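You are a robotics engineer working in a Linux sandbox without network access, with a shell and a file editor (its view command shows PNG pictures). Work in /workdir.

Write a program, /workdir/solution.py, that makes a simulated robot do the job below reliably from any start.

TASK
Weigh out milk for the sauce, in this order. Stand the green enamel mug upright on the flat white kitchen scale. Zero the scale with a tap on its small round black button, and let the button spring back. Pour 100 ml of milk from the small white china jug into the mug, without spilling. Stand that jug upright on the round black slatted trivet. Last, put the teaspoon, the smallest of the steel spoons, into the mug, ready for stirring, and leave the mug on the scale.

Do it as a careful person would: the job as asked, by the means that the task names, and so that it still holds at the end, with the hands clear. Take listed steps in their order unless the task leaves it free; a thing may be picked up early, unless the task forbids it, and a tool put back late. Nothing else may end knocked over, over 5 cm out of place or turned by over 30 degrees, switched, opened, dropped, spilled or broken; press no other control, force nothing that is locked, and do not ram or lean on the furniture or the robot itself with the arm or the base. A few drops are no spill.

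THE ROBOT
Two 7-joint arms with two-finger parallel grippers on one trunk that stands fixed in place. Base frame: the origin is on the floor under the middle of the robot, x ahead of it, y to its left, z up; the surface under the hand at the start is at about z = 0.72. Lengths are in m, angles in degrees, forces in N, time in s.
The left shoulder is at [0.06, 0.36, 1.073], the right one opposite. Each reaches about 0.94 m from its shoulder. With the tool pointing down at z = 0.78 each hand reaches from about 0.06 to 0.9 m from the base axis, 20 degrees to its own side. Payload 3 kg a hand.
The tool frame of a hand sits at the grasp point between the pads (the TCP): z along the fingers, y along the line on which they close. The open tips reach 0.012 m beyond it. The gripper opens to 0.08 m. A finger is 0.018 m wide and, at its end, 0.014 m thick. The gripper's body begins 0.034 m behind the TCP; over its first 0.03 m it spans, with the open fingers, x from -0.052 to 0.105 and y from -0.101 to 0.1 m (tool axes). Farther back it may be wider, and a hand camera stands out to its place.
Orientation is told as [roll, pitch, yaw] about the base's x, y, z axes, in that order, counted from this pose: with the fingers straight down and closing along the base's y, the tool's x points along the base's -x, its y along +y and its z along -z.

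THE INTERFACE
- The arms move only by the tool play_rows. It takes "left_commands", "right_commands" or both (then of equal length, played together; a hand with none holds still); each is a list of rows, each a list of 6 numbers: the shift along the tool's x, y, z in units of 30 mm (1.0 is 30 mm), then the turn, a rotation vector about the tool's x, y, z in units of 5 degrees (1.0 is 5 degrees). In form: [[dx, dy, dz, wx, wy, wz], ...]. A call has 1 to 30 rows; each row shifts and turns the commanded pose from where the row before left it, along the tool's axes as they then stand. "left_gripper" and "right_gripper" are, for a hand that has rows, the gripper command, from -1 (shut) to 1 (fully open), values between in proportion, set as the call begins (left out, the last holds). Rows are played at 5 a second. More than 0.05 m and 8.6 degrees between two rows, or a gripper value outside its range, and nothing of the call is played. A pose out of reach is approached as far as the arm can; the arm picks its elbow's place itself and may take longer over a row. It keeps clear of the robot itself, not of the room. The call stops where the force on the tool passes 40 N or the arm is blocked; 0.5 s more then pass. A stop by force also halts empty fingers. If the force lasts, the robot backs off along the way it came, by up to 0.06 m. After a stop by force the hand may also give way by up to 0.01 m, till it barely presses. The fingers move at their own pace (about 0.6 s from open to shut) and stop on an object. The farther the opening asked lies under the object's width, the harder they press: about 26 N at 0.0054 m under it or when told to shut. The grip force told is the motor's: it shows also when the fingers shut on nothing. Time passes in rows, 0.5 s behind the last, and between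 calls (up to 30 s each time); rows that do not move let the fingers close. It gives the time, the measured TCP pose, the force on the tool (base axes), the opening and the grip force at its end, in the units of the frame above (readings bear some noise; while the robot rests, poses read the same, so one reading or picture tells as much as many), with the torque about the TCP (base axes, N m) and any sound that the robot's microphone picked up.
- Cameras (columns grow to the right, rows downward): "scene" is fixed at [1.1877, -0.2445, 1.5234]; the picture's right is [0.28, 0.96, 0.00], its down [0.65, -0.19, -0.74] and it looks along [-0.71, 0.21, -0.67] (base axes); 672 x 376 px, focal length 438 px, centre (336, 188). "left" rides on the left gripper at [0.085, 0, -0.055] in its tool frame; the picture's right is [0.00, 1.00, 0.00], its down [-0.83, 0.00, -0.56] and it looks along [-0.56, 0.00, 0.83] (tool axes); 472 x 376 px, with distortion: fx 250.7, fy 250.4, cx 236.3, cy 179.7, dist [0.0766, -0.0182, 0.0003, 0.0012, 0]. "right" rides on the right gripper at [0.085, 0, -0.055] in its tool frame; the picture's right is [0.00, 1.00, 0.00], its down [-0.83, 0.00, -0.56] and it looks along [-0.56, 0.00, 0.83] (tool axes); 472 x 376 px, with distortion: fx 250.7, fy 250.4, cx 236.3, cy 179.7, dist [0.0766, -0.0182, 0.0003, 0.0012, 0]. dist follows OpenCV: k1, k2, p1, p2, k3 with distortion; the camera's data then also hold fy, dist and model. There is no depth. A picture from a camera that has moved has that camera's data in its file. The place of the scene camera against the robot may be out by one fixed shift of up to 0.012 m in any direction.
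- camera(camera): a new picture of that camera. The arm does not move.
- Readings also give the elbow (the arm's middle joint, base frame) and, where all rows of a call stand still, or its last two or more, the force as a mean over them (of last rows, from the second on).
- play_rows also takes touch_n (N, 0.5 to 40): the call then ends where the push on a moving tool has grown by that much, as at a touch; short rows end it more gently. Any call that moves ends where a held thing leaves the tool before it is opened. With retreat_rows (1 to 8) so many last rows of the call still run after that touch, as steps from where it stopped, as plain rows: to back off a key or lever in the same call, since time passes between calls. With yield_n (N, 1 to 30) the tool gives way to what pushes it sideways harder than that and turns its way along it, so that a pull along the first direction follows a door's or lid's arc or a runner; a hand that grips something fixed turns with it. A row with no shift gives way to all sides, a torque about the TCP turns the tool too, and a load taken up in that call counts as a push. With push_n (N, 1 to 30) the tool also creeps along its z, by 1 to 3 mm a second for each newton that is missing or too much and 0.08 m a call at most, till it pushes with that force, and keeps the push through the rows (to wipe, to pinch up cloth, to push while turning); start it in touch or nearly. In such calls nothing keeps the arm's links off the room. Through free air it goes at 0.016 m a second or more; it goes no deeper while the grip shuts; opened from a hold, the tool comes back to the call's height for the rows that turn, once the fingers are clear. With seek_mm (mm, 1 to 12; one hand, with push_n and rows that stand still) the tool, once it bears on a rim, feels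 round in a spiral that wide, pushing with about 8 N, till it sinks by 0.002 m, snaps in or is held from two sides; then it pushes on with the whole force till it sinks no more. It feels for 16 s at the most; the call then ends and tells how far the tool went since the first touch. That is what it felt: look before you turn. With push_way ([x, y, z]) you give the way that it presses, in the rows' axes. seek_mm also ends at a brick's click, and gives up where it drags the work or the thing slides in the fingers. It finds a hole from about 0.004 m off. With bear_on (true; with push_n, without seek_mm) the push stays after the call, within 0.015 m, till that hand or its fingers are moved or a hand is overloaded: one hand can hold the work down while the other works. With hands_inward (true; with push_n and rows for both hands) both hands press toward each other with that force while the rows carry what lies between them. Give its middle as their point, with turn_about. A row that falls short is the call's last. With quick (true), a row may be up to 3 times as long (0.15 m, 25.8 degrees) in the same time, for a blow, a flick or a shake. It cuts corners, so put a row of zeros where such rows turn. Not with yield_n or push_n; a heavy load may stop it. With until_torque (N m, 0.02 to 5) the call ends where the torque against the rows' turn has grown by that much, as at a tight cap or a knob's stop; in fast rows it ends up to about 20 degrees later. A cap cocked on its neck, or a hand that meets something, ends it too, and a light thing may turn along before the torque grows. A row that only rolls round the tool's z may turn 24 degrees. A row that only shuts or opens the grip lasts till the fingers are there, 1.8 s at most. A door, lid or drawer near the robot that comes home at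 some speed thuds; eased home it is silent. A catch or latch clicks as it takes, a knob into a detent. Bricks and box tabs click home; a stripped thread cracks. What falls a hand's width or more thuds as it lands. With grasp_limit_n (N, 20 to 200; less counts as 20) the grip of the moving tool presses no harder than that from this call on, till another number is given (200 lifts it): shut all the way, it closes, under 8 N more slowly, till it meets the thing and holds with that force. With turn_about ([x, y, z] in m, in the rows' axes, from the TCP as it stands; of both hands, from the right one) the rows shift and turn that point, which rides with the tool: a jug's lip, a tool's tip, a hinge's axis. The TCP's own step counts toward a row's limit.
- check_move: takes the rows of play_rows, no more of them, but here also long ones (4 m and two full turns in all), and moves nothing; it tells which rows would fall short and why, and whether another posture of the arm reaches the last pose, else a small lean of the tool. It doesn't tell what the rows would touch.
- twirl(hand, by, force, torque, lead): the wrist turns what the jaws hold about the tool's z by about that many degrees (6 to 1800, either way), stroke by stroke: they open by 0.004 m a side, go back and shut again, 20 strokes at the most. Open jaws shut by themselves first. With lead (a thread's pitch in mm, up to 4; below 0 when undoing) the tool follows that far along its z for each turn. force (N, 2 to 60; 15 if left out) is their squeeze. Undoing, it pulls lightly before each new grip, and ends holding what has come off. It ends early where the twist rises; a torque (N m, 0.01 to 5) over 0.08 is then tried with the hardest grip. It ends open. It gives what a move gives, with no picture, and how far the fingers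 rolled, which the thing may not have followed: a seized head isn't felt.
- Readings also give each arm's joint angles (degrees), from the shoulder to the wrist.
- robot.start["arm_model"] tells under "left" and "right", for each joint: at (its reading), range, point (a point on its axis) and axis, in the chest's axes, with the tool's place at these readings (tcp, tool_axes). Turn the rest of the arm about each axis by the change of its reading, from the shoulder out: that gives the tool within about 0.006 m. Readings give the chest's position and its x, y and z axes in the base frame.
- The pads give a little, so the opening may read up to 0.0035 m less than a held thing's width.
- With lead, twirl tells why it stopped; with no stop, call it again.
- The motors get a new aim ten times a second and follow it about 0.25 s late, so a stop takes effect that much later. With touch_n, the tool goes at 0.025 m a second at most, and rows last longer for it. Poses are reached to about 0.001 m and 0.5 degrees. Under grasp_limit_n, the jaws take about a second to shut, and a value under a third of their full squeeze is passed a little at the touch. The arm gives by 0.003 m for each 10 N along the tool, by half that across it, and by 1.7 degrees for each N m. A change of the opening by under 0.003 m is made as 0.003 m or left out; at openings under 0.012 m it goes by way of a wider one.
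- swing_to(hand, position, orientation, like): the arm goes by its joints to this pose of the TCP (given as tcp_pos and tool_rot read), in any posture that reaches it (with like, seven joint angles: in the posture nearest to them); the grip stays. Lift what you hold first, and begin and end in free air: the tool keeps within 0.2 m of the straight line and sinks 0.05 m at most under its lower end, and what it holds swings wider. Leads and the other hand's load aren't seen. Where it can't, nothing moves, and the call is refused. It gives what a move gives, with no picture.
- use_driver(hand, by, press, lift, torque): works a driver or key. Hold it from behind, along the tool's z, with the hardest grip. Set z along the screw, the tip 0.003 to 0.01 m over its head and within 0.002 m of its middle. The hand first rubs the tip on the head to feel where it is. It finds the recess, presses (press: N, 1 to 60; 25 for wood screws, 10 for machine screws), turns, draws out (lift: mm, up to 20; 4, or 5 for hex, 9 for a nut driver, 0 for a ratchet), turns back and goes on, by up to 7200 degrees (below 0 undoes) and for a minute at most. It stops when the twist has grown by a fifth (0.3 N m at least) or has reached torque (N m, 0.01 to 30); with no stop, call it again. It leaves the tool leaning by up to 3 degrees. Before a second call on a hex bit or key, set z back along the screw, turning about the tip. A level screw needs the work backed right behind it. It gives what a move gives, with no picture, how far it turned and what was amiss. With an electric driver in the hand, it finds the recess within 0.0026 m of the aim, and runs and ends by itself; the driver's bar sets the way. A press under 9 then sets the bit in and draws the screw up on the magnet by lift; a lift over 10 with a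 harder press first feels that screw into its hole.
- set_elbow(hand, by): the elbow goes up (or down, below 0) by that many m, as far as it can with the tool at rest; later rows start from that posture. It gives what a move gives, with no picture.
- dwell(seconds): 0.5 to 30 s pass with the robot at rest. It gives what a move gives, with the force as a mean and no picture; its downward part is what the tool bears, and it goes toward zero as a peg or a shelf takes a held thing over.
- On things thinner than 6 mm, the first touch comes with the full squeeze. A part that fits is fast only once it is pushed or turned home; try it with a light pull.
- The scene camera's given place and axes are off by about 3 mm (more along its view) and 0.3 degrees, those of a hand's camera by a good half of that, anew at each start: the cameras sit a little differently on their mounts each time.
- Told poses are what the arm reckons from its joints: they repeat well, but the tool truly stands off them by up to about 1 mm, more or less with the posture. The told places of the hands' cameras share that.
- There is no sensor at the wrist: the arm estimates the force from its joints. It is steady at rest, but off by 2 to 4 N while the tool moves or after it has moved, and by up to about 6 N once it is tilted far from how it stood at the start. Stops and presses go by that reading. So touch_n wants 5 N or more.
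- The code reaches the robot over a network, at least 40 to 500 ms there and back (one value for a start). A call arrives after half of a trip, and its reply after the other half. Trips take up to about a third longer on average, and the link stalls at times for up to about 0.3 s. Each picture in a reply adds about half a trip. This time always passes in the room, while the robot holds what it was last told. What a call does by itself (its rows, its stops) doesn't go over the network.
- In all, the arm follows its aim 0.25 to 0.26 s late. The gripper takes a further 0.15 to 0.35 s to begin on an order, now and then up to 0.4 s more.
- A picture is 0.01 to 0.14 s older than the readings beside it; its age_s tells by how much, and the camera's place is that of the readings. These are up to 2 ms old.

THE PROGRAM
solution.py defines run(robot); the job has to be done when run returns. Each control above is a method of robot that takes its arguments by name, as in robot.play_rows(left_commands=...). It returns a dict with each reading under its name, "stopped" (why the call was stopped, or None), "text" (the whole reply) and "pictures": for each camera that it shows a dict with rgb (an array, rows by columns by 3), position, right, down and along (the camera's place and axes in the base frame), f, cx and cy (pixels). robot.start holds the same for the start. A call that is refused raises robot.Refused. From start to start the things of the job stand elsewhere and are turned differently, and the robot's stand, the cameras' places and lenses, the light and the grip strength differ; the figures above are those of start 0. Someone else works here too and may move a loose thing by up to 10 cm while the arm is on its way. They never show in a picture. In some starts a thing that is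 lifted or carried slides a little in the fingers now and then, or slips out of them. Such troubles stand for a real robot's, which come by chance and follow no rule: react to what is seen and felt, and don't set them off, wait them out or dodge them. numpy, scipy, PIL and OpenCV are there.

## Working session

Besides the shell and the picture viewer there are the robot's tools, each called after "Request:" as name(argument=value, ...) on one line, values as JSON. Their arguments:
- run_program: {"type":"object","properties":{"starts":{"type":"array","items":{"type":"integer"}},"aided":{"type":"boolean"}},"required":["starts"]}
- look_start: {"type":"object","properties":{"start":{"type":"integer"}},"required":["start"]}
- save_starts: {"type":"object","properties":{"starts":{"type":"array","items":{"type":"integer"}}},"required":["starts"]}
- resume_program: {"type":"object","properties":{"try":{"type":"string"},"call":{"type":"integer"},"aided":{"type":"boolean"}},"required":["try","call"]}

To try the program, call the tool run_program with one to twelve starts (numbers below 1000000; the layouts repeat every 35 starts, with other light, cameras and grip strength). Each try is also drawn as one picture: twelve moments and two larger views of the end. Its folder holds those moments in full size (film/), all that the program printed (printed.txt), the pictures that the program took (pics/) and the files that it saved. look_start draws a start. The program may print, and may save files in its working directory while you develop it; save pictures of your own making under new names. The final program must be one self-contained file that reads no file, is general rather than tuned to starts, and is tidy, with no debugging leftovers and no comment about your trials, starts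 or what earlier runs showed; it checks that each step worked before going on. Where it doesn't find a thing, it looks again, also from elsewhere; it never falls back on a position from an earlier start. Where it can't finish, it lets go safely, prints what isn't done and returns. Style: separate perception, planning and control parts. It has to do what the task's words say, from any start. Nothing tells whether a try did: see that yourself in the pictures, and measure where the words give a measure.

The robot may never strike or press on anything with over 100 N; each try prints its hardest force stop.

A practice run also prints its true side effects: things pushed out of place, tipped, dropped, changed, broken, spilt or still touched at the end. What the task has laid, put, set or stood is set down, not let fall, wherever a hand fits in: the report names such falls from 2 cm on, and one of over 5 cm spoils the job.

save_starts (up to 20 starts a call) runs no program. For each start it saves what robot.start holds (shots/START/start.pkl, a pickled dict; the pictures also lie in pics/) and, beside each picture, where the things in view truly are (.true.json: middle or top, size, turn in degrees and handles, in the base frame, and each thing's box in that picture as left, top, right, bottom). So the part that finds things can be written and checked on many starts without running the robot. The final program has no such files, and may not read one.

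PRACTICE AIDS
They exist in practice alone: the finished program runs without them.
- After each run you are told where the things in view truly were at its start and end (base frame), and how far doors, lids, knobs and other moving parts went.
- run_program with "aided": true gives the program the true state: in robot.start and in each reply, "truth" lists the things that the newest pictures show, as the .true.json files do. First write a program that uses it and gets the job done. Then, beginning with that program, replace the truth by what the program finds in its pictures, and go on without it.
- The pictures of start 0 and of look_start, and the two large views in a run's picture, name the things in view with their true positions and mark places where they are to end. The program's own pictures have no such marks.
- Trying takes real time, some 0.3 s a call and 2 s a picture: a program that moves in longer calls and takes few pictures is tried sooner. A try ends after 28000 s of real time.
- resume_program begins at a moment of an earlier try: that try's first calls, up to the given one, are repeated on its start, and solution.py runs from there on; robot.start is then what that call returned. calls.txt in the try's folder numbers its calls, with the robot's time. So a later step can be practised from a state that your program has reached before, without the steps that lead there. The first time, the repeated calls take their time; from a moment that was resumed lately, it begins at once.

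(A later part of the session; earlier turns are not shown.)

```bash
cd /workdir; ls; wc -l src/*.py; cat build.sh; cat src/a_head.py; cat src/b1_see.py
```

```text
build.sh
dev
pics
runs
shots
solution.py
src
start0
view
  190 src/a_head.py
  271 src/b1_see.py
   78 src/b2_relief.py
   61 src/b3_display.py
   49 src/b4_scene.py
  426 src/c_plan.py
   96 src/d1_rig.py
  238 src/d2_work.py
  183 src/d3_job.py
 1592 total
#!/bin/bash
# build.sh dev | final
cd /workdir
if [ "$1" = dev ]; then cat src/*.py dev/truthlib.py dev/wrap.py > solution.py; else cat src/*.py > solution.py; fi
python -c "import ast;ast.parse(open('solution.py').read())" && wc -l solution.py
"""Weigh out milk: mug onto the scale, tare, pour 100 ml, jug onto the trivet, teaspoon into the mug.

A pose is [x, y, z, roll, pitch, yaw] in the base frame, in metres and degrees. A thing's frame
sits in the middle of its foot with z up; x points to the mug's handle, the jug's spout, the
spoon's bowl and away from the scale's display. The hand's frame sits at the TCP with z toward
the wrist and the camera on its -x side.
"""
from collections import namedtuple
from contextlib import suppress
from itertools import product

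import cv2
import numpy as np
from scipy import ndimage
from scipy.interpolate import CubicSpline
from scipy.spatial import cKDTree
from scipy.spatial.transform import Rotation

# ======================================================================================
# Dimensions and geometry
# ======================================================================================

SIDES = ("left", "right")
TABLE = 0.72
MILK_GRAMS = 103  # 100 ml at 1.03 g/ml

MUG_WALL, MUG_RIM, MUG_HEIGHT, MUG_FLOOR = 0.040, 0.043, 0.080, 0.003
MUG_HANDLE = [(0.040, 0.066), (0.052, 0.070), (0.064, 0.067), (0.072, 0.057), (0.073, 0.047),
              (0.067, 0.035), (0.054, 0.026), (0.040, 0.023)]
JUG_PROFILE = [(0.028, 0.0), (0.0335, 0.016), (0.0375, 0.035), (0.0355, 0.052), (0.031, 0.070),
               (0.0295, 0.080), (0.030, 0.090), (0.031, 0.100)]
JUG_HANDLE = [(-0.030, 0.083), (-0.044, 0.087), (-0.058, 0.083), (-0.068, 0.074), (-0.071, 0.063),
              (-0.066, 0.048), (-0.053, 0.034), (-0.037, 0.029)]
JUG_LIP = np.array([0.040, 0.0, 0.100])
# Along the spoon: x, half width, height.
SPOON_PROFILE = np.array([
    (-0.070, 0.0030, 0.001), (-0.066, 0.0045, 0.001), (-0.045, 0.0040, 0.003), (-0.010, 0.0028, 0.009),
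    (0.015, 0.0022, 0.013), (0.023, 0.0030, 0.012), (0.028, 0.0085, 0.012), (0.036, 0.0128, 0.012),
    (0.046, 0.0143, 0.012), (0.056, 0.0128, 0.012), (0.064, 0.0090, 0.012), (0.070, 0.0020, 0.012)])
SCALE_HALF, SCALE_CORNER, SCALE_HEIGHT = (0.110, 0.085), 0.018, 0.018
SCALE_PAN = np.array([0.018, 0.0, SCALE_HEIGHT])
SCALE_BUTTON = np.array([-0.086, -0.055, SCALE_HEIGHT + 0.003])
SCALE_DISPLAY = np.array([-0.086, 0.0, SCALE_HEIGHT])
DISPLAY_HALF = (0.012, 0.030)
TRIVET_RADIUS, TRIVET_HEIGHT = 0.090, 0.018

TOOL_AXES = np.diag([-1.0, 1.0, -1.0])  # the robot's tool axes in the hand's frame
CAMERA_PLACE = np.array([-0.085, 0.0, 0.055])
CAMERA_SLANT = 34.2
FINGER_REACH = 0.012
FULL_OPENING = 0.08
UP = np.array([0.0, 0.0, 1.0])


class Setback(Exception):
    """Something is not as expected; the step is to be taken up again."""


class Unfinished(Exception):
    """A step cannot be completed."""


def make_pose(position, roll=0.0, pitch=0.0, yaw=0.0):
    return np.array([*position, roll, pitch, yaw], float)


def axes(pose):
    """Rotation matrices of one pose or of an array of poses."""
    angles = np.radians(np.asarray(pose)[..., 3:])
    (cr, cp, cy), (sr, sp, sy) = np.moveaxis(np.cos(angles), -1, 0), np.moveaxis(np.sin(angles), -1, 0)
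    cells = [cy * cp, cy * sp * sr - sy * cr, cy * sp * cr + sy * sr,
             sy * cp, sy * sp * sr + cy * cr, sy * sp * cr - cy * sr,
             -sp, cp * sr, cp * cr]
    return np.stack(cells, -1).reshape(angles.shape[:-1] + (3, 3))


def pose_from(position, matrix):
    angles = [np.arctan2(matrix[2, 1], matrix[2, 2]), -np.arcsin(np.clip(matrix[2, 0], -1, 1)),
              np.arctan2(matrix[1, 0], matrix[0, 0])]
    return np.r_[position, np.degrees(angles)]


def to_world(pose, points):
    return np.asarray(points) @ axes(pose).T + pose[:3]


def compose(outer, inner):
    return pose_from(to_world(outer, inner[:3]), axes(outer) @ axes(inner))


def invert(pose):
    back = axes(pose).T
    return pose_from(-back @ pose[:3], back)


def raised(pose, by):
    return pose + [0, 0, by, 0, 0, 0]


def at_height(pose, z):
    return raised(pose, z - pose[2])


def wrap(angle):
    return (angle + 180.0) % 360.0 - 180.0


def heading(angle):
    angle = np.radians(angle)
    return np.stack([np.cos(angle), np.sin(angle), np.zeros_like(angle)], -1)


def bearing(vector):
    return np.degrees(np.arctan2(vector[1], vector[0]))


def flat_distance(a, b):
    return np.hypot(a[0] - b[0], a[1] - b[1])


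def angle_between(a, b):
    """Angle between the orientations of two poses."""
    return np.degrees(np.arccos(np.clip((np.trace(axes(a).T @ axes(b)) - 1) / 2, -1, 1)))


def near(a, b, distance, angle):
    return np.linalg.norm(a[:3] - b[:3]) <= distance and angle_between(a, b) <= angle


def tilt_of(pose):
    return np.degrees(np.arccos(np.clip(axes(pose)[2, 2], -1, 1)))


def unwrapped(poses):
    """The poses as an array in which each angle follows the one before it the short way."""
    path = np.array(poses, float)
    path[1:, 3:] = path[0, 3:] + np.cumsum(wrap(np.diff(path[:, 3:], axis=0)), axis=0)
    return path


def ring(radius, z, count=36):
    return radius * heading(np.arange(count) * 360.0 / count) + z * UP


def box_points(xs, ys, zs, spacing=0.008):
    """Points that cover the sides and the underside of a box."""
    ticks = [np.linspace(a, b, int(np.ceil(abs(b - a) / spacing)) + 1) for a, b in (xs, ys, zs)]
    points = np.array(list(product(*ticks)))
    return points[np.isin(points[:, 0], xs) | np.isin(points[:, 1], ys) | (points[:, 2] == zs[0])]


def finger_points(opening):
    inner = opening / 2
    one = np.vstack([box_points((-0.009, 0.009), (inner, inner + 0.014), (-FINGER_REACH, 0.012)),
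                     box_points((-0.011, 0.011), (inner + 0.002, inner + 0.026), (0.016, 0.035))])
    return np.vstack([one, one * [1, -1, 1]])


def jug_ring(radius, z, count=36):
    """A level section of the jug's outside, drawn out to the spout near the top."""
    angles = wrap(np.arange(count) * 360.0 / count)
    spout = (JUG_LIP[0] - JUG_PROFILE[-1][0]) * np.clip((z - 0.078) / 0.022, 0, 1)
    return (radius + spout * np.exp(-(np.abs(angles) / 24.0) ** 1.6))[:, None] * heading(angles) + z * UP


def handle_points(curve, half_width):
    return np.array([(x, y, z) for x, z in curve for y in (-half_width, half_width)])


HAND_BODY = np.vstack([box_points((-0.031, 0.031), (-0.103, 0.103), (0.035, 0.105), 0.012),
                       box_points((0.031, 0.052), (-0.021, 0.021), (0.043, 0.081)),
                       box_points((-0.106, -0.068), (-0.016, 0.016), (0.036, 0.082), 0.012),
                       box_points((-0.068, -0.031), (-0.006, 0.006), (0.062, 0.095), 0.012),
                       ring(0.05, 0.14, 12), ring(0.055, 0.2, 12)])
# The solid parts of each thing that is carried, as points in its own frame.
SOLIDS = {
    "mug": np.vstack([ring(MUG_WALL, 0), ring(MUG_RIM, MUG_HEIGHT), handle_points(MUG_HANDLE, 0.008)]),
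    "jug": np.vstack([jug_ring(np.interp(z, *np.array(JUG_PROFILE).T[::-1]), z, 24)
                      for z in np.linspace(0, 0.1, 15)] + [handle_points(JUG_HANDLE, 0.008)]),
    "spoon": np.vstack([SPOON_PROFILE * [1, side, 1] for side in (-1, 1)] + [[0.046, 0, 0]]),
}

# Discs (x, radius, height) that cover each thing, seen from above.
FOOTPRINTS = {
    "mug": [(0, MUG_RIM, MUG_HEIGHT), (0.050, 0.012, 0.074), (0.066, 0.012, 0.07)],
    "jug": [(0, 0.039, 0.1), (-0.046, 0.012, 0.092), (-0.064, 0.012, 0.087)],
    "spoon": [(x, 0.008, 0.012) for x in np.arange(-0.065, 0.03, 0.01)] + [(0.048, 0.02, 0.014)],
    "scale": [(x, SCALE_HALF[1] + 0.005, SCALE_HEIGHT) for x in (-0.035, 0, 0.035)],
    "trivet": [(0, TRIVET_RADIUS, TRIVET_HEIGHT)],
}


# ======================================================================================
# Perception
# ======================================================================================

class View:
    """A picture from a hand's camera, with the geometry to look up points of the room in it."""

    def __init__(self, picture, hand, opening):
        self.origin = np.array(picture["position"], float)
        self.axes = np.array([picture[name] for name in ("right", "down", "along")], float)
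        self.focal = np.array([picture["f"], picture.get("fy", picture["f"])], float)
        self.centre = np.array([picture["cx"], picture["cy"]], float) - 0.5
        self.lens = [float(k) for k in picture.get("dist", np.zeros(5))]
        self.rgb = np.asarray(picture["rgb"], np.float32)
        red, green, blue = np.moveaxis(np.log(cv2.GaussianBlur(self.rgb, (0, 0), 0.6) + 6), 2, 0)
        shown = np.ones(red.shape, np.float32)
        for side, piece in product((1, -1), FINGER_PIECES):
            corners = self.project(to_world(hand, (piece + [0, opening / 2, 0]) * [1, side, 1]))
            cv2.fillConvexPoly(shown, cv2.convexHull(corners.round().astype(np.int32)), 0)
        # Coolness, greenness and lightness; their differences do not depend on the light's colour.
        self.tones = np.dstack([blue - red, green - (red + blue) / 2, (red + green + blue) / 3,
                                cv2.erode(shown, np.ones((5, 5)))])
        self.wood = self._find_wood()

    def _find_wood(self):
        """Mask of the bare table top, which is the warmest of the tones that cover much of it."""
        tones = self.sample(self.tones, Relief.places[60:150:2, 40:260:2] + TABLE * UP).reshape(-1, 4)
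        tones = tones if tones[:, 3].sum() > 600 else self.tones[::4, ::4].reshape(-1, 4)
        tones = tones[tones[:, 3] > 0.999]
        typical = np.median(tones[np.abs(tones[:, 0] - np.percentile(tones[:, 0], 30)) < 0.07], axis=0)
        cool, green, light, _ = np.moveaxis(cv2.GaussianBlur(self.tones, (0, 0), 0.7) - typical, 2, 0)
        return ((cool > -0.24) & (cool < 0.14) & (np.abs(green) < 0.07) & (light > -0.9)).astype(np.float32)

    def project(self, points):
        local = ((points - self.origin) @ self.axes.T).astype(np.float32)
        x, y = np.moveaxis(np.clip(local[..., :2] / np.maximum(local[..., 2:], 1e-3), -1.3, 1.3), -1, 0)
        k1, k2, p1, p2, k3 = self.lens
        rr = x * x + y * y
        gain = 1 + rr * (k1 + rr * (k2 + rr * k3)) + 2 * (p1 * y + p2 * x)
        return (np.stack([x * gain + p2 * rr, y * gain + p1 * rr], -1) * self.focal + self.centre).astype(np.float32)

    def sample(self, image, points):
        """The image's values at a two-dimensional array of points; zero outside the picture."""
        return cv2.remap(image, self.project(points), None, cv2.INTER_LINEAR)

    def silhouette(self, things, balls=()):
        """Mask of the pixels that the things and the balls (centre, radius) cover, with a margin."""
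        shapes = [to_world(pose, outline.pieces) for kind, pose in things.items() for outline in OUTLINES[kind]]
        shapes += [[centre + radius * BALL] for centre, radius in balls if (centre - self.origin) @ self.axes[2] > radius]
        mask = np.zeros(self.wood.shape, np.uint8)
        for shape in shapes:
            for piece in self.project(np.array(shape)):
                cv2.fillConvexPoly(mask, cv2.convexHull(piece.round().astype(np.int32)), 1)
        return cv2.dilate(mask, np.ones((9, 9))) > 0

    def hide(self, things, balls=()):
        """Leave what the things and the balls cover out of all further look-ups."""
        self.tones[self.silhouette(things, balls), 3] = 0

    def share_shown(self, kind, pose):
        """The share of a thing's outline that is in view."""
        points = self.outline(to_world(pose, OUTLINES[kind][0].pieces), 0.003)[0]
        return (self.sample(self.tones, points[None])[..., 3] > 0.999).mean() if len(points) else 0.0

    def verdicts(self, things):
        """For each pixel: -1 for bare table, 1 for clutter, 0 for the fingers and the known things."""
        other = ndimage.binary_opening(self.wood < 0.5, np.ones((2, 2)))
        other |= ndimage.binary_fill_holes(ndimage.binary_closing(other, iterations=2))
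        return (np.where(other, ~self.silhouette(things), -1) * (self.tones[..., 3] > 0.5)).astype(np.float32)

    def pixel_size(self, point):
        return np.linalg.norm(point[:3] - self.origin) / self.focal[0]

    def outline(self, pieces, spacing):
        """Points on the outline of a union of convex pieces, and the outward directions there."""
        local = (pieces - self.origin) @ self.axes.T
        depth = np.maximum(local[..., 2], 0.01)
        flat = np.clip(local[..., :2] / depth[..., None], -3, 3)
        low, high = np.clip([flat.min((0, 1)), flat.max((0, 1))], -1.1, 1.1)
        zoom = 400 / max((high - low).max(), 0.01)
        canvas = np.zeros((408, 408), np.uint8)
        for piece in ((flat - low) * zoom + 4) * 16:
            cv2.fillConvexPoly(canvas, cv2.convexHull(piece.astype(np.int32)), 1, shift=4)
        step = max(2, int(spacing / depth.mean() * zoom))
        found = [np.zeros((0, 4))]
        for chain in cv2.findContours(canvas, cv2.RETR_LIST, cv2.CHAIN_APPROX_NONE)[0]:
            chain = chain[:, 0]
            along = (np.roll(chain, -4, 0) - np.roll(chain, 4, 0))[::step]
            if len(chain) > 30:
                found.append(np.c_[(chain[::step] - 4) / zoom + low, -along[:, 1], along[:, 0]])
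        found = np.vstack(found)
        nearest = cKDTree(flat.reshape(-1, 2)).query(found[:, :2])[1]
        points = np.c_[found[:, :2], np.ones(len(found))] * depth.reshape(-1, 1)[nearest]
        outward = found[:, 2:] / np.maximum(np.linalg.norm(found[:, 2:], axis=1, keepdims=True), 1e-6)
        return points @ self.axes + self.origin, outward @ self.axes[:2]


def joined(sections):
    """Convex pieces that link each section of a shape to the next."""
    return np.array([np.vstack(pair) for pair in zip(sections, sections[1:])])


def strap(curve, half_width, half_thickness):
    """Pieces of a handle that follows a curve in the x-z plane."""
    curve = np.array(curve)
    knots = np.arange(len(curve))
    path = CubicSpline(knots, curve)(np.linspace(0, knots[-1], 2 * len(curve)))
    blob = np.array([(x, y, z) for x, z in half_thickness * ring(1, 0, 12)[:, :2] for y in (-half_width, half_width, 0)])
    return joined([blob + [x, 0, z] for x, z in path])


def slab(half, corner, low, high):
    arcs = ring(1, 0, 36) @ axes(make_pose((0, 0, 0), yaw=5)).T
    rim = corner * arcs + np.sign(arcs) * [half[0] - corner, half[1] - corner, 0]
    rim = np.vstack([np.linspace(a, b, 6, endpoint=False) for a, b in zip(rim, np.roll(rim, -1, 0))])
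    return joined([rim + low * UP, rim + high * UP])


def hoop(radius, z, thickness):
    section = thickness * ring(1, 0, 12)[:, [0, 2, 1]] + [radius, 0, z]
    return joined([to_world(make_pose((0, 0, 0), yaw=yaw), section) for yaw in range(0, 361, 10)])


BALL = np.vstack([ring(np.sqrt(1 - z * z), z, 10) for z in (-0.9, -0.5, 0, 0.5, 0.9)])
FINGER_PIECES = [np.array(list(product((-0.009, 0.009), (0, 0.015), (-0.011, 0.012)))),
                 np.array([(x, y, z) for x in (-0.012, 0.012)
                           for y, z in ((0, 0.008), (0.017, 0), (0.031, 0.035), (0.033, 0.07), (0.003, 0.07))])]

# How tones rise from outside an outline to inside it: weights of coolness, greenness, lightness.
PALE, DARK, GREEN, ENAMEL, STEEL, SHADED, GLASS = np.array(
    [(4, 0, 1.5), (1, 0, -4), (1, 7, -0.8), (3, -10, 1.5), (6, 0, 0), (0, 0, -6), (5, 10, -4)], float)

# An outline is that of some convex pieces, with the tone step across it, how deep inside that tone
# is probed, and its share of the score. A beacon has pairs of points in and around a thing that
# serve from any side, about the point at x, and place it to within the slack.
Outline = namedtuple("Outline", "pieces tone depth share")
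Beacon = namedtuple("Beacon", "x inside outside tone slack")
OUTLINES = {
    "mug": [Outline(np.vstack([joined([ring(MUG_WALL - 0.003, 0), ring(MUG_WALL, 0.006), ring(MUG_WALL, 0.04),
                                       ring(MUG_WALL, MUG_HEIGHT - 0.004), ring(MUG_RIM + 0.001, MUG_HEIGHT - 0.001)]),
                               strap(MUG_HANDLE, 0.006, 0.0012)]), GREEN, 0.003, 0.45),
            Outline(hoop(MUG_RIM, MUG_HEIGHT - 0.0007, 0.0014), DARK, 0.0014, 0.25),
            Outline(ring(MUG_RIM - 0.0014, MUG_HEIGHT)[None], ENAMEL, 0.008, 0.3)],
    "jug": [Outline(np.vstack([joined([jug_ring(radius, z) for radius, z in JUG_PROFILE]),
                               strap(JUG_HANDLE, 0.006, 0.0045)]), PALE, 0.004, 0.85),
            Outline(jug_ring(JUG_PROFILE[-1][0] - 0.003, 0.1)[None], SHADED, 0.002, 0.15)],
    "spoon": [Outline(joined([ring(1, 0, 8)[:, [2, 0, 1]] * [0, half, 0.001] + [x, 0, z] for x, half, z in part]),
                      STEEL, 0.002, 0.5) for part in (SPOON_PROFILE[:6], SPOON_PROFILE[5:])],
    "scale": [Outline(slab(SCALE_HALF, SCALE_CORNER, 0.004, SCALE_HEIGHT), PALE, 0.012, 0.76),
              Outline((SCALE_BUTTON + ring(0.009, -0.0005))[None], DARK, 0.002, 0.12),
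              Outline(SCALE_DISPLAY + slab(DISPLAY_HALF, 0.001, 0, 0), GLASS, 0.002, 0.12)],
    "trivet": [Outline(joined([ring(TRIVET_RADIUS, z, 72) for z in (TRIVET_HEIGHT - 0.006, TRIVET_HEIGHT)]),
                       DARK, 0.006, 1.0)],
}
BEACONS = {
    "mug": Beacon(0, np.vstack([ring(0.037, 0.008, 12), ring(0.04, 0.04, 12), ring(0.034, MUG_HEIGHT, 12)]),
                  np.vstack([ring(0.062, z, 12) for z in (0.0, 0.04, 0.085)]), np.array([3.0, 6.0, -0.5]), 0.02),
    "jug": Beacon(0, np.vstack([ring(0.026, z, 10) for z in (0.02, 0.05, 0.09)]),
                  np.vstack([ring(0.056, z, 10) for z in (0.0, 0.05, 0.11)]), PALE, 0.018),
    "spoon": Beacon(0.046, np.vstack([ring(0.004, 0.01, 8), ring(0.009, 0.01, 16)]), ring(0.029, 0.005, 24),
                    STEEL, 0.01),
    "scale": Beacon(0, np.vstack([ring(0.035, 0.018, 8), ring(0.072, 0.018, 16)]), ring(0.135, 0.0, 24), PALE, 0.036),
    "trivet": Beacon(0, ring(0.084, 0.016, 24), ring(0.105, 0.0, 24), DARK, 0.015),
}
Sighting = namedtuple("Sighting", "score pose")


def contrast(view, inside, outside, weights):
    """For each row of point pairs: summed agreement with the expected tone steps, and pairs seen."""
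    inner, outer = view.sample(view.tones, inside), view.sample(view.tones, outside)
    seen = np.minimum(inner[..., 3], outer[..., 3]) > 0.999
    return (np.tanh((inner - outer)[..., :3] @ weights) * seen).sum(-1), seen.sum(-1)


def outline_scores(kind, views, pose, reach, frame=None, shifts=np.zeros((1, 6)), least=0.65):
    """How well the thing's outlines lie on edges, for each shift of its pose within the frame.

    An outline is marked down if less than the least share of it is in view.
    """
    frame = pose if frame is None else frame
    turns = axes(frame) @ axes(shifts) @ axes(frame).T
    pivots = to_world(frame, shifts[:, :3])[:, None]
    score = np.zeros(len(shifts))
    for pieces, weights, depth, share in OUTLINES[kind]:
        agreement, seen, most = 0, 0, 1
        for view in views:
            points, outward = view.outline(to_world(pose, pieces), max(0.002, reach / 2, 2.5 * view.pixel_size(pose)))
            if len(points):
                width = max(reach, 1.2 * view.pixel_size(pose))
                pair = [(points + by * outward - frame[:3]) @ turns.transpose(0, 2, 1) + pivots
                        for by in (-min(width, depth), width)]
                more, count = contrast(view, *pair, weights)
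                agreement, seen, most = agreement + more, seen + count, max(most, len(points))
        score += share * agreement / np.maximum(seen, least * most)
    return score


def fit(kind, views, pose, frame=None, free=(0, 1, 5), span=(0.012, 12.0), rounds=4, least=0.65):
    """Slide and turn a pose, along the free coordinates of a frame, till its outlines fit best."""
    free = free[:2] if kind == "trivet" else free
    grid = np.array(list(product(np.linspace(-1, 1, 7), repeat=len(free))))
    shifts = np.zeros((len(grid), 6))
    shifts[:, free] = grid * np.repeat(span, 3)[list(free)]
    for stage in range(rounds):
        pivot = pose if frame is None else frame
        scaled = shifts / 2.2 ** stage
        scores = outline_scores(kind, views, pose, max(0.0012, span[0] / 2.5 / 2 ** stage), pivot, scaled, least)
        weights = np.exp((scores - scores.max()) / 0.01)
        pose = compose(compose(pivot, weights @ scaled / weights.sum()), compose(invert(pivot), pose))
    return Sighting(outline_scores(kind, views, pose, 0.002, least=least)[0], pose)


def beacons(kind, views, foot, centre, half, count):
    """The likeliest places for a thing within a box."""
    beacon = BEACONS[kind]
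    xs, ys = (c + np.arange(-h, h, 0.005 if kind == "spoon" else 0.008) for c, h in zip(centre, half))
    places = np.array(list(product(xs, ys, [foot])))
    agreement, seen = np.zeros((2, len(places)))
    for view, part in product(views, np.array_split(np.arange(len(places)), len(places) // 8000 + 1)):
        outside = places[part, None] + beacon.outside
        more, pairs = contrast(view, places[part, None] + beacon.inside, outside, beacon.tone)
        agreement[part] += more * (view.sample(view.wood, outside).mean(1) ** 2 if kind == "spoon" else 1)
        seen[part] += pairs
    scores = (agreement / (seen + 0.3 * len(beacon.inside))).reshape(len(xs), len(ys))
    peaks = np.flatnonzero((scores == ndimage.maximum_filter(scores, 7)) & (scores > 0.1))
    return places[peaks[np.argsort(-scores.flat[peaks])[:count]]]


def best_turns(kind, views, place, slack, count):
    """The best rough poses of a thing with its beacon near a place, each turned another way."""
    shifts = np.array([make_pose((x, y, 0)) for x, y in product(np.linspace(-slack, slack, 5), repeat=2)])
    poses = [make_pose(place - BEACONS[kind].x * heading(yaw), yaw=yaw)
             for yaw in np.arange(0.0, 360, {"trivet": 360, "spoon": 8}.get(kind, 12))]
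    table = np.array([outline_scores(kind, views, pose, slack / 2, pose, shifts) for pose in poses])
    scores = table.max(1)
    scores[scores < ndimage.maximum_filter1d(scores, 5, mode="wrap")] = -1
    return [compose(poses[i], shifts[table[i].argmax()]) for i in np.argsort(-scores)[:count]]


def vetted(kind, views, sighting):
    """Mark down a teaspoon without bare table beyond both its ends: it may be part of a larger spoon."""
    if kind != "spoon":
        return sighting
    beyond = to_world(sighting.pose, [[(end * x, 0, 0.005) for x in (0.078, 0.084, 0.09)] for end in (-1, 1)])
    covered = np.mean([view.sample(view.tones, beyond)[..., 3] * (1 - view.sample(view.wood, beyond)) for view in views], 0)
    return sighting._replace(score=sighting.score * (1 - 0.5 * covered.mean(1).max()))


def search(kind, views, foot=TABLE, centre=(0.58, 0.0), half=(0.42, 0.66), count=8):
    """The best fit of a thing that stands within a box, turned any way."""
    beacon, rough, sightings = BEACONS[kind], [], [Sighting(0, None)]
    for place in beacons(kind, views, foot, centre, half, count):
        showing = [view for view in views if view.sample(view.tones, place + ring(0.03, 0.02, 6)[None])[..., 3].any()]
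        pose = best_turns(kind, showing, place, beacon.slack, 1)[0]
        rough.append((vetted(kind, showing, fit(kind, showing, pose, span=(0.6 * beacon.slack, 9.0), rounds=3)), showing))
    for sighting, showing in sorted(rough, key=lambda pair: -pair[0].score)[:2]:
        for pose in best_turns(kind, showing, to_world(sighting.pose, [beacon.x, 0, 0]), 0.006, 2):
            sightings.append(vetted(kind, showing, fit(kind, showing, pose, span=(0.008, 9.0))))
    return max(sightings, key=lambda sighting: sighting.score)


def fit_hold(kind, view, hand, hold):
    """The hand's pose in the frame of the thing it holds, which may have slid or swung between the pads."""
    expected = compose(hand, invert(hold))
    best = Sighting(outline_scores(kind, [view], expected, 0.002)[0] + 0.15, expected)
    for swing in (0, -16, 16):
        start = compose(compose(hand, make_pose((0, 0, 0), pitch=swing)), invert(hold))
        best = max(best, fit(kind, [view], start, hand, (0, 2, 4), (0.009, 12.0), 5), key=lambda s: s.score)
    return Sighting(best.score, compose(invert(best.pose), hand))
```

```bash
cd /workdir; cat src/b2_relief.py src/b3_display.py src/b4_scene.py src/d1_rig.py
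```

```text
class Relief:
    """Heights of what stands on the table, and where its top is bare."""

    CELL = 0.005
    CORNER = np.array([0.1, -0.8])
    SHAPE = (200, 320)
    places = np.dstack([*(np.indices(SHAPE) * CELL + CORNER[:, None, None]), np.zeros(SHAPE)])

    def __init__(self, heights, clear):
        self.heights, self.clear = heights, clear

    @classmethod
    def cells(cls, points):
        index = np.round((np.asarray(points)[..., :2] - cls.CORNER) / cls.CELL).astype(int)
        return tuple(np.moveaxis(np.clip(index, 0, np.array(cls.SHAPE) - 1), -1, 0))

    def with_things(self, things):
        """A copy that also holds the given things, with sloping margins around everything."""
        heights, clear = self.heights.copy(), self.clear.copy()
        for kind, pose in sorted(things.items(), key=lambda item: item[1][2]):
            local = (self.places - pose[:3] * [1, 1, 0]) @ axes(make_pose((0, 0, 0), yaw=pose[5]))
            for x, radius, top in FOOTPRINTS[kind]:
                inside = np.hypot(local[..., 0] - x, local[..., 1]) < radius
                heights[inside], clear[inside] = pose[2] + top, False
        offsets = np.hypot(*(np.indices((9, 9)) - 4)) * self.CELL
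        return Relief(ndimage.grey_dilation(heights, structure=-4 * np.maximum(0, offsets - 0.003)), clear)

    def gap(self, points):
        """Least height of the points over what is under them."""
        return (points[:, 2] - self.heights[self.cells(points)]).min()

    def highest(self, a, b, half_width):
        """The greatest height near the straight way from a to b."""
        line = a[:2] + np.linspace(0, 1, 25)[:, None] * (b[:2] - a[:2])
        around = np.vstack([ring(share * half_width, 0, 32)[:, :2] for share in (0, 0.3, 0.55, 0.8, 1)])
        return self.heights[self.cells(line[:, None] + around)].max()

    def free_spots(self, radius):
        """Places on a coarse grid with bare table all around."""
        room = ndimage.distance_transform_edt(ndimage.binary_closing(self.clear)) * self.CELL
        return self.places[::8, ::8][room[::8, ::8] > radius] + TABLE * UP


class Carver:
    """Builds the relief of the clutter: the space through which no view sees bare table."""

    LEVELS = TABLE + np.arange(0.0, 0.091, 0.01)

    def __init__(self, views, things):
        ground = Relief.places + TABLE * UP
        shown = sum(view.sample(view.tones, ground)[..., 3] > 0.999 for view in views)
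        bare = sum(view.sample(view.wood * view.tones[..., 3], ground) > 0.5 for view in views)
        broad = ndimage.binary_opening(bare > 0.74 * shown, iterations=5)
        parts = ndimage.label(broad)[0]
        largest = np.argwhere(parts == np.bincount(parts[broad], minlength=1).argmax())
        hull = cv2.convexHull(largest[:, ::-1].astype(np.int32))
        self.top = cv2.fillConvexPoly(np.zeros(Relief.SHAPE, np.uint8), hull, 1) > 0
        self.inland = ndimage.binary_erosion(np.maximum.accumulate(self.top), iterations=8, border_value=1)
        self.free, self.filled = np.zeros((2, len(self.LEVELS), *Relief.SHAPE))
        for view in views:
            self.add(view, things)

    def add(self, view, things):
        verdicts = view.verdicts(things)
        for free, filled, z in zip(self.free, self.filled, self.LEVELS):
            points = Relief.places + z * UP
            behind = view.origin + (points - view.origin) * (view.origin[2] - TABLE) / max(view.origin[2] - z, 0.01)
            votes = view.sample(verdicts, points)
            free += votes < -0.9
            filled += (votes > 0.1) & self.inland[Relief.cells(behind)]

    def relief(self):
        solid = (self.filled > 1 + 3 * self.free) & self.inland
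        heights = np.where(solid, self.LEVELS[:, None, None] + 0.01, TABLE).max(0)
        heights = ndimage.grey_opening(heights, 3)
        return Relief(heights, self.top & (self.filled[0] <= 1.5 * self.free[0]) & (heights <= TABLE))


class Display:
    """Reads the scale by matching its display against drawings of all the numbers it may show."""

    VALUES = np.arange(-20, 400)
    PIXEL, SHAPE, LEEWAY = 0.0005, (44, 112), 11
    UNIT, BASELINE = 0.000217, -26  # of the glyphs' coordinates
    TEXT_WIDTH = 0.0515  # longer texts are shrunk to this
    # Each glyph's width and its strokes, as x, y, x, y, ...
    GLYPHS = {
        "0": (55.6, [28, 64, 41, 57, 45, 34, 41, 12, 28, 5, 15, 12, 11, 34, 15, 57, 28, 64]),
        "1": (55.6, [12, 51, 30, 63], [30, 63, 30, 6], [11, 5, 48, 5]),
        "2": (55.6, [11, 52, 17, 61, 28, 64, 39, 60, 43, 50, 38, 38, 25, 27, 14, 16, 10, 6], [10, 5, 47, 5]),
        "3": (55.6, [11, 53, 17, 61, 28, 64, 39, 61, 43, 51, 38, 41, 24, 36],
              [24, 35, 39, 31, 45, 20, 39, 8, 28, 5, 16, 8, 10, 17]),
        "4": (55.6, [39, 5, 39, 64], [36, 63, 7, 20], [7, 19, 50, 19]),
        "5": (55.6, [45, 63, 15, 63], [15, 63, 13, 35], [13, 35, 29, 41, 41, 36, 45, 23, 40, 9, 28, 5, 16, 8, 11, 15]),
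        "6": (55.6, [43, 57, 30, 64, 17, 58, 11, 40, 11, 25, 16, 10, 29, 5, 41, 10, 45, 22, 41, 35, 29, 40, 12, 31]),
        "7": (55.6, [9, 63, 45, 63], [45, 62, 32, 40, 24, 21, 22, 5]),
        "8": (55.6, [28, 37, 15, 42, 12, 52, 17, 62, 28, 65, 39, 62, 44, 52, 41, 42, 28, 37],
              [28, 36, 14, 31, 10, 20, 15, 8, 28, 4, 41, 8, 46, 20, 42, 31, 28, 36]),
        "9": (55.6, [12, 12, 26, 5, 39, 11, 45, 29, 45, 44, 39, 59, 27, 64, 15, 59, 10, 46, 15, 33, 26, 28, 44, 37]),
        "g": (61.1, [46, 36, 28, 49, 15, 42, 11, 27, 15, 12, 28, 5, 46, 18],
              [48, 48, 48, 24, 47, 1, 43, -11, 31, -16, 19, -14, 14, -8]),
        "-": (33.3, [10, 26, 24, 26]),
        " ": (27.8,),
    }

    def __init__(self):
        curves = {sign: [CubicSpline(np.linspace(0, 1, len(s) // 2), np.reshape(s, (-1, 2)))(np.linspace(0, 1, 30))
                         for s in strokes] for sign, (_, *strokes) in self.GLYPHS.items()}
        self.patterns = self._normalised(np.array([self._drawing(f"{value} g", curves) for value in self.VALUES]))

    def _drawing(self, text, curves):
        canvas = np.zeros(np.multiply(self.SHAPE, 4), np.uint8)
        width = sum(self.GLYPHS[sign][0] for sign in text)
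        zoom = min(self.UNIT, self.TEXT_WIDTH / width) * 4 / self.PIXEL
        pen = np.array([-width / 2, self.BASELINE])
        for sign in text:
            lines = [(pen + curve) * [zoom, -zoom] + np.divide(canvas.shape[::-1], 2) for curve in curves[sign]]
            cv2.polylines(canvas, [line.astype(np.int32) for line in lines], False, 255, round(12 * zoom))
            pen[0] += self.GLYPHS[sign][0]
        small = cv2.resize(canvas, self.SHAPE[::-1], interpolation=cv2.INTER_AREA)
        return cv2.GaussianBlur(small.astype(np.float32), (0, 0), 1.3)

    @staticmethod
    def _normalised(images):
        rows = images.reshape(-1, images.shape[-2] * images.shape[-1])
        rows = rows - rows.mean(1, keepdims=True)
        return rows / np.maximum(np.linalg.norm(rows, axis=1, keepdims=True), 1e-6)

    def read(self, view, scale):
        """The grams shown, or None if the display is not legible."""
        shape = np.add(self.SHAPE, 2 * self.LEEWAY)
        down, right = (np.indices(shape) - (shape[:, None, None] - 1) / 2) * self.PIXEL
        grey = view.sample(view.rgb, to_world(scale, SCALE_DISPLAY + np.dstack([-down, -right, 0 * down]))).mean(2)
        ink = 1 - grey / np.maximum(ndimage.grey_closing(grey, 13), 1)
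        windows = self._normalised(np.lib.stride_tricks.sliding_window_view(ink, self.SHAPE))
        scores = (windows @ self.patterns.T).max(0)
        return int(self.VALUES[scores.argmax()]) if scores.max() > 0.85 else None


class Scene:
    """What is known about the things of the job and the clutter around them."""

    # Least scores at which a fit is believed, and at which no better one is sought.
    LIKELY = {"mug": 0.36, "jug": 0.45, "spoon": 0.5, "scale": 0.5, "trivet": 0.45}
    SURE = {"mug": 0.5, "jug": 0.7, "spoon": 0.72, "scale": 0.7, "trivet": 0.65}

    def __init__(self):
        self.things = {}
        self.missing = ["scale", "trivet", "mug", "jug", "spoon"]
        self.carver = None

    def find_missing(self, views):
        """Search the whole table for the missing things."""
        self.missing = [kind for kind in self.missing if not self._adopt(kind, self._search(kind, views))]
        if not self.missing and self.carver is None:
            self.carver = Carver(views, self.things)

    def track(self, kind, view):
        """Find a thing again at or near its last place; tell whether the view shows it."""
        sighting = fit(kind, [view], self.things[kind])
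        glimpse = outline_scores(kind, [view], self.things[kind], 0.004, least=0.15)[0]
        if sighting.score < self.LIKELY[kind] < glimpse:
            return True
        if sighting.score < self.SURE[kind]:
            nearby = self._search(kind, [view], centre=self.things[kind][:2], half=(0.16, 0.16), count=4)
            sighting = nearby if nearby.score > sighting.score + 0.04 else sighting
        return self._adopt(kind, sighting)

    def carries(self, base, pose):
        """Whether something at this pose stands on the scale or the trivet."""
        return flat_distance(pose, self.things[base]) < 0.075

    def relief(self, without=None):
        return self.carver.relief().with_things({kind: pose for kind, pose in self.things.items() if kind != without})

    def _search(self, kind, views, **box):
        sighting = search(kind, views, **box)
        for base, height in (("scale", SCALE_HEIGHT), ("trivet", TRIVET_HEIGHT)):
            if kind in SOLIDS and base in self.things and sighting.score > 0 and self.carries(base, sighting.pose):
                return search(kind, views, TABLE + height, sighting.pose[:2], (0.05, 0.05), 2)
        return sighting

    def _adopt(self, kind, sighting):
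        if sighting.score >= self.LIKELY[kind]:
            self.things[kind] = sighting.pose
        return sighting.score >= self.LIKELY[kind]


# ======================================================================================
# Control
# ======================================================================================

class Rig:
    """The robot's controls in terms of hand poses."""

    ROW_TIME = 0.2
    MAX_ROWS = 30

    def __init__(self, robot):
        self.robot = robot
        self.readings = dict(robot.start)
        self.aims = {side: self.pose(side) for side in SIDES}

    def pose(self, side):
        return np.r_[self.readings[f"{side}_tcp_pos"], self.readings[f"{side}_tool_rot"]]

    def joints(self, side):
        return np.radians(self.readings[f"{side}_joint angles"])

    def width(self, side):
        return self.readings[f"{side}_gripper_width"]

    def time(self):
        return self.readings["t"]

    def _call(self, control, **arguments):
        reply = getattr(self.robot, control)(**arguments)
        self.readings.update(reply)
        return reply

    def picture(self, side):
        return self._call("camera", camera=side)["pictures"][side]

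    def wait(self, seconds):
        self._call("dwell", seconds=seconds)

    def swing(self, side, pose, joints):
        """Go by the joints to a pose in the given posture; tell whether the hand got there."""
        try:
            self._call("swing_to", hand=side, position=pose[:3].tolist(), orientation=wrap(pose[3:]).tolist(),
                       like=np.degrees(joints).tolist())
        except self.robot.Refused:
            return False
        self.aims[side] = self.pose(side)
        return np.linalg.norm(self.aims[side][:3] - pose[:3]) < 0.01

    def set_opening(self, side, opening):
        self._call("play_rows", **{f"{side}_commands": [[0.0] * 6] * 4, f"{side}_gripper": self._order(opening)})
        return self.width(side)

    def move(self, side, *poses, speed=0.2, spin=40.0, opening=None, **guards):
        """Go through the poses, easing into and out of each leg; tell whether it ran to its end."""
        if opening is not None:
            guards[f"{side}_gripper"] = self._order(opening)
        path = unwrapped([self.aims[side], *poses])
        calls = [[]]
        for start, end in zip(path, path[1:]):
            for leg in self._legs(start, end, speed, spin):
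                if len(calls[-1]) + len(leg) > self.MAX_ROWS:
                    calls.append([])
                calls[-1] += leg
        return all(self._play(side, steps, guards) for steps in calls)

    def tap(self, side, depth, force):
        """Go down slowly till the push has grown by the force, and back off in the same call."""
        sinks = [*np.arange(0.001, depth, 0.001), depth - 0.008, depth - 0.016]
        self._play(side, [raised(self.aims[side], -sink) for sink in sinks], {"touch_n": force, "retreat_rows": 2})

    def _legs(self, start, end, speed, spin):
        change = end - start
        rows = max(np.linalg.norm(change[:3]) / speed, np.abs(change[3:]).sum() / spin) / self.ROW_TIME
        parts = max(1, int(np.ceil(rows / (self.MAX_ROWS - 3))))
        count = int(np.ceil(rows / parts)) + (2 if rows > 1.5 else 1)
        pace = np.minimum(np.minimum(np.arange(count), np.arange(count)[::-1]) + 1, 3)
        shares = np.cumsum(pace) / pace.sum()
        return [[start + change * (part + share) / parts for share in shares] for part in range(parts)]

    def _play(self, side, steps, guards):
        rows = []
        for before, after in zip([self.aims[side]] + steps, steps):
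            tool = axes(before) @ TOOL_AXES
            turn = Rotation.from_matrix(tool.T @ axes(after) @ TOOL_AXES).as_rotvec(degrees=True)
            rows.append(np.r_[(after[:3] - before[:3]) @ tool / 0.03, turn / 5].tolist())
        stopped = self._call("play_rows", **{f"{side}_commands": rows}, **guards)["stopped"]
        reached = self.pose(side)
        miss, skew = np.linalg.norm(reached[:3] - steps[-1][:3]), angle_between(reached, steps[-1])
        self.aims[side] = reached if stopped or miss > 0.0035 or skew > 1.5 else steps[-1]
        return not stopped and miss < 0.008 and skew < 4

    @staticmethod
    def _order(opening):
        return float(np.clip(2 * opening / FULL_OPENING - 1, -1, 1))
```

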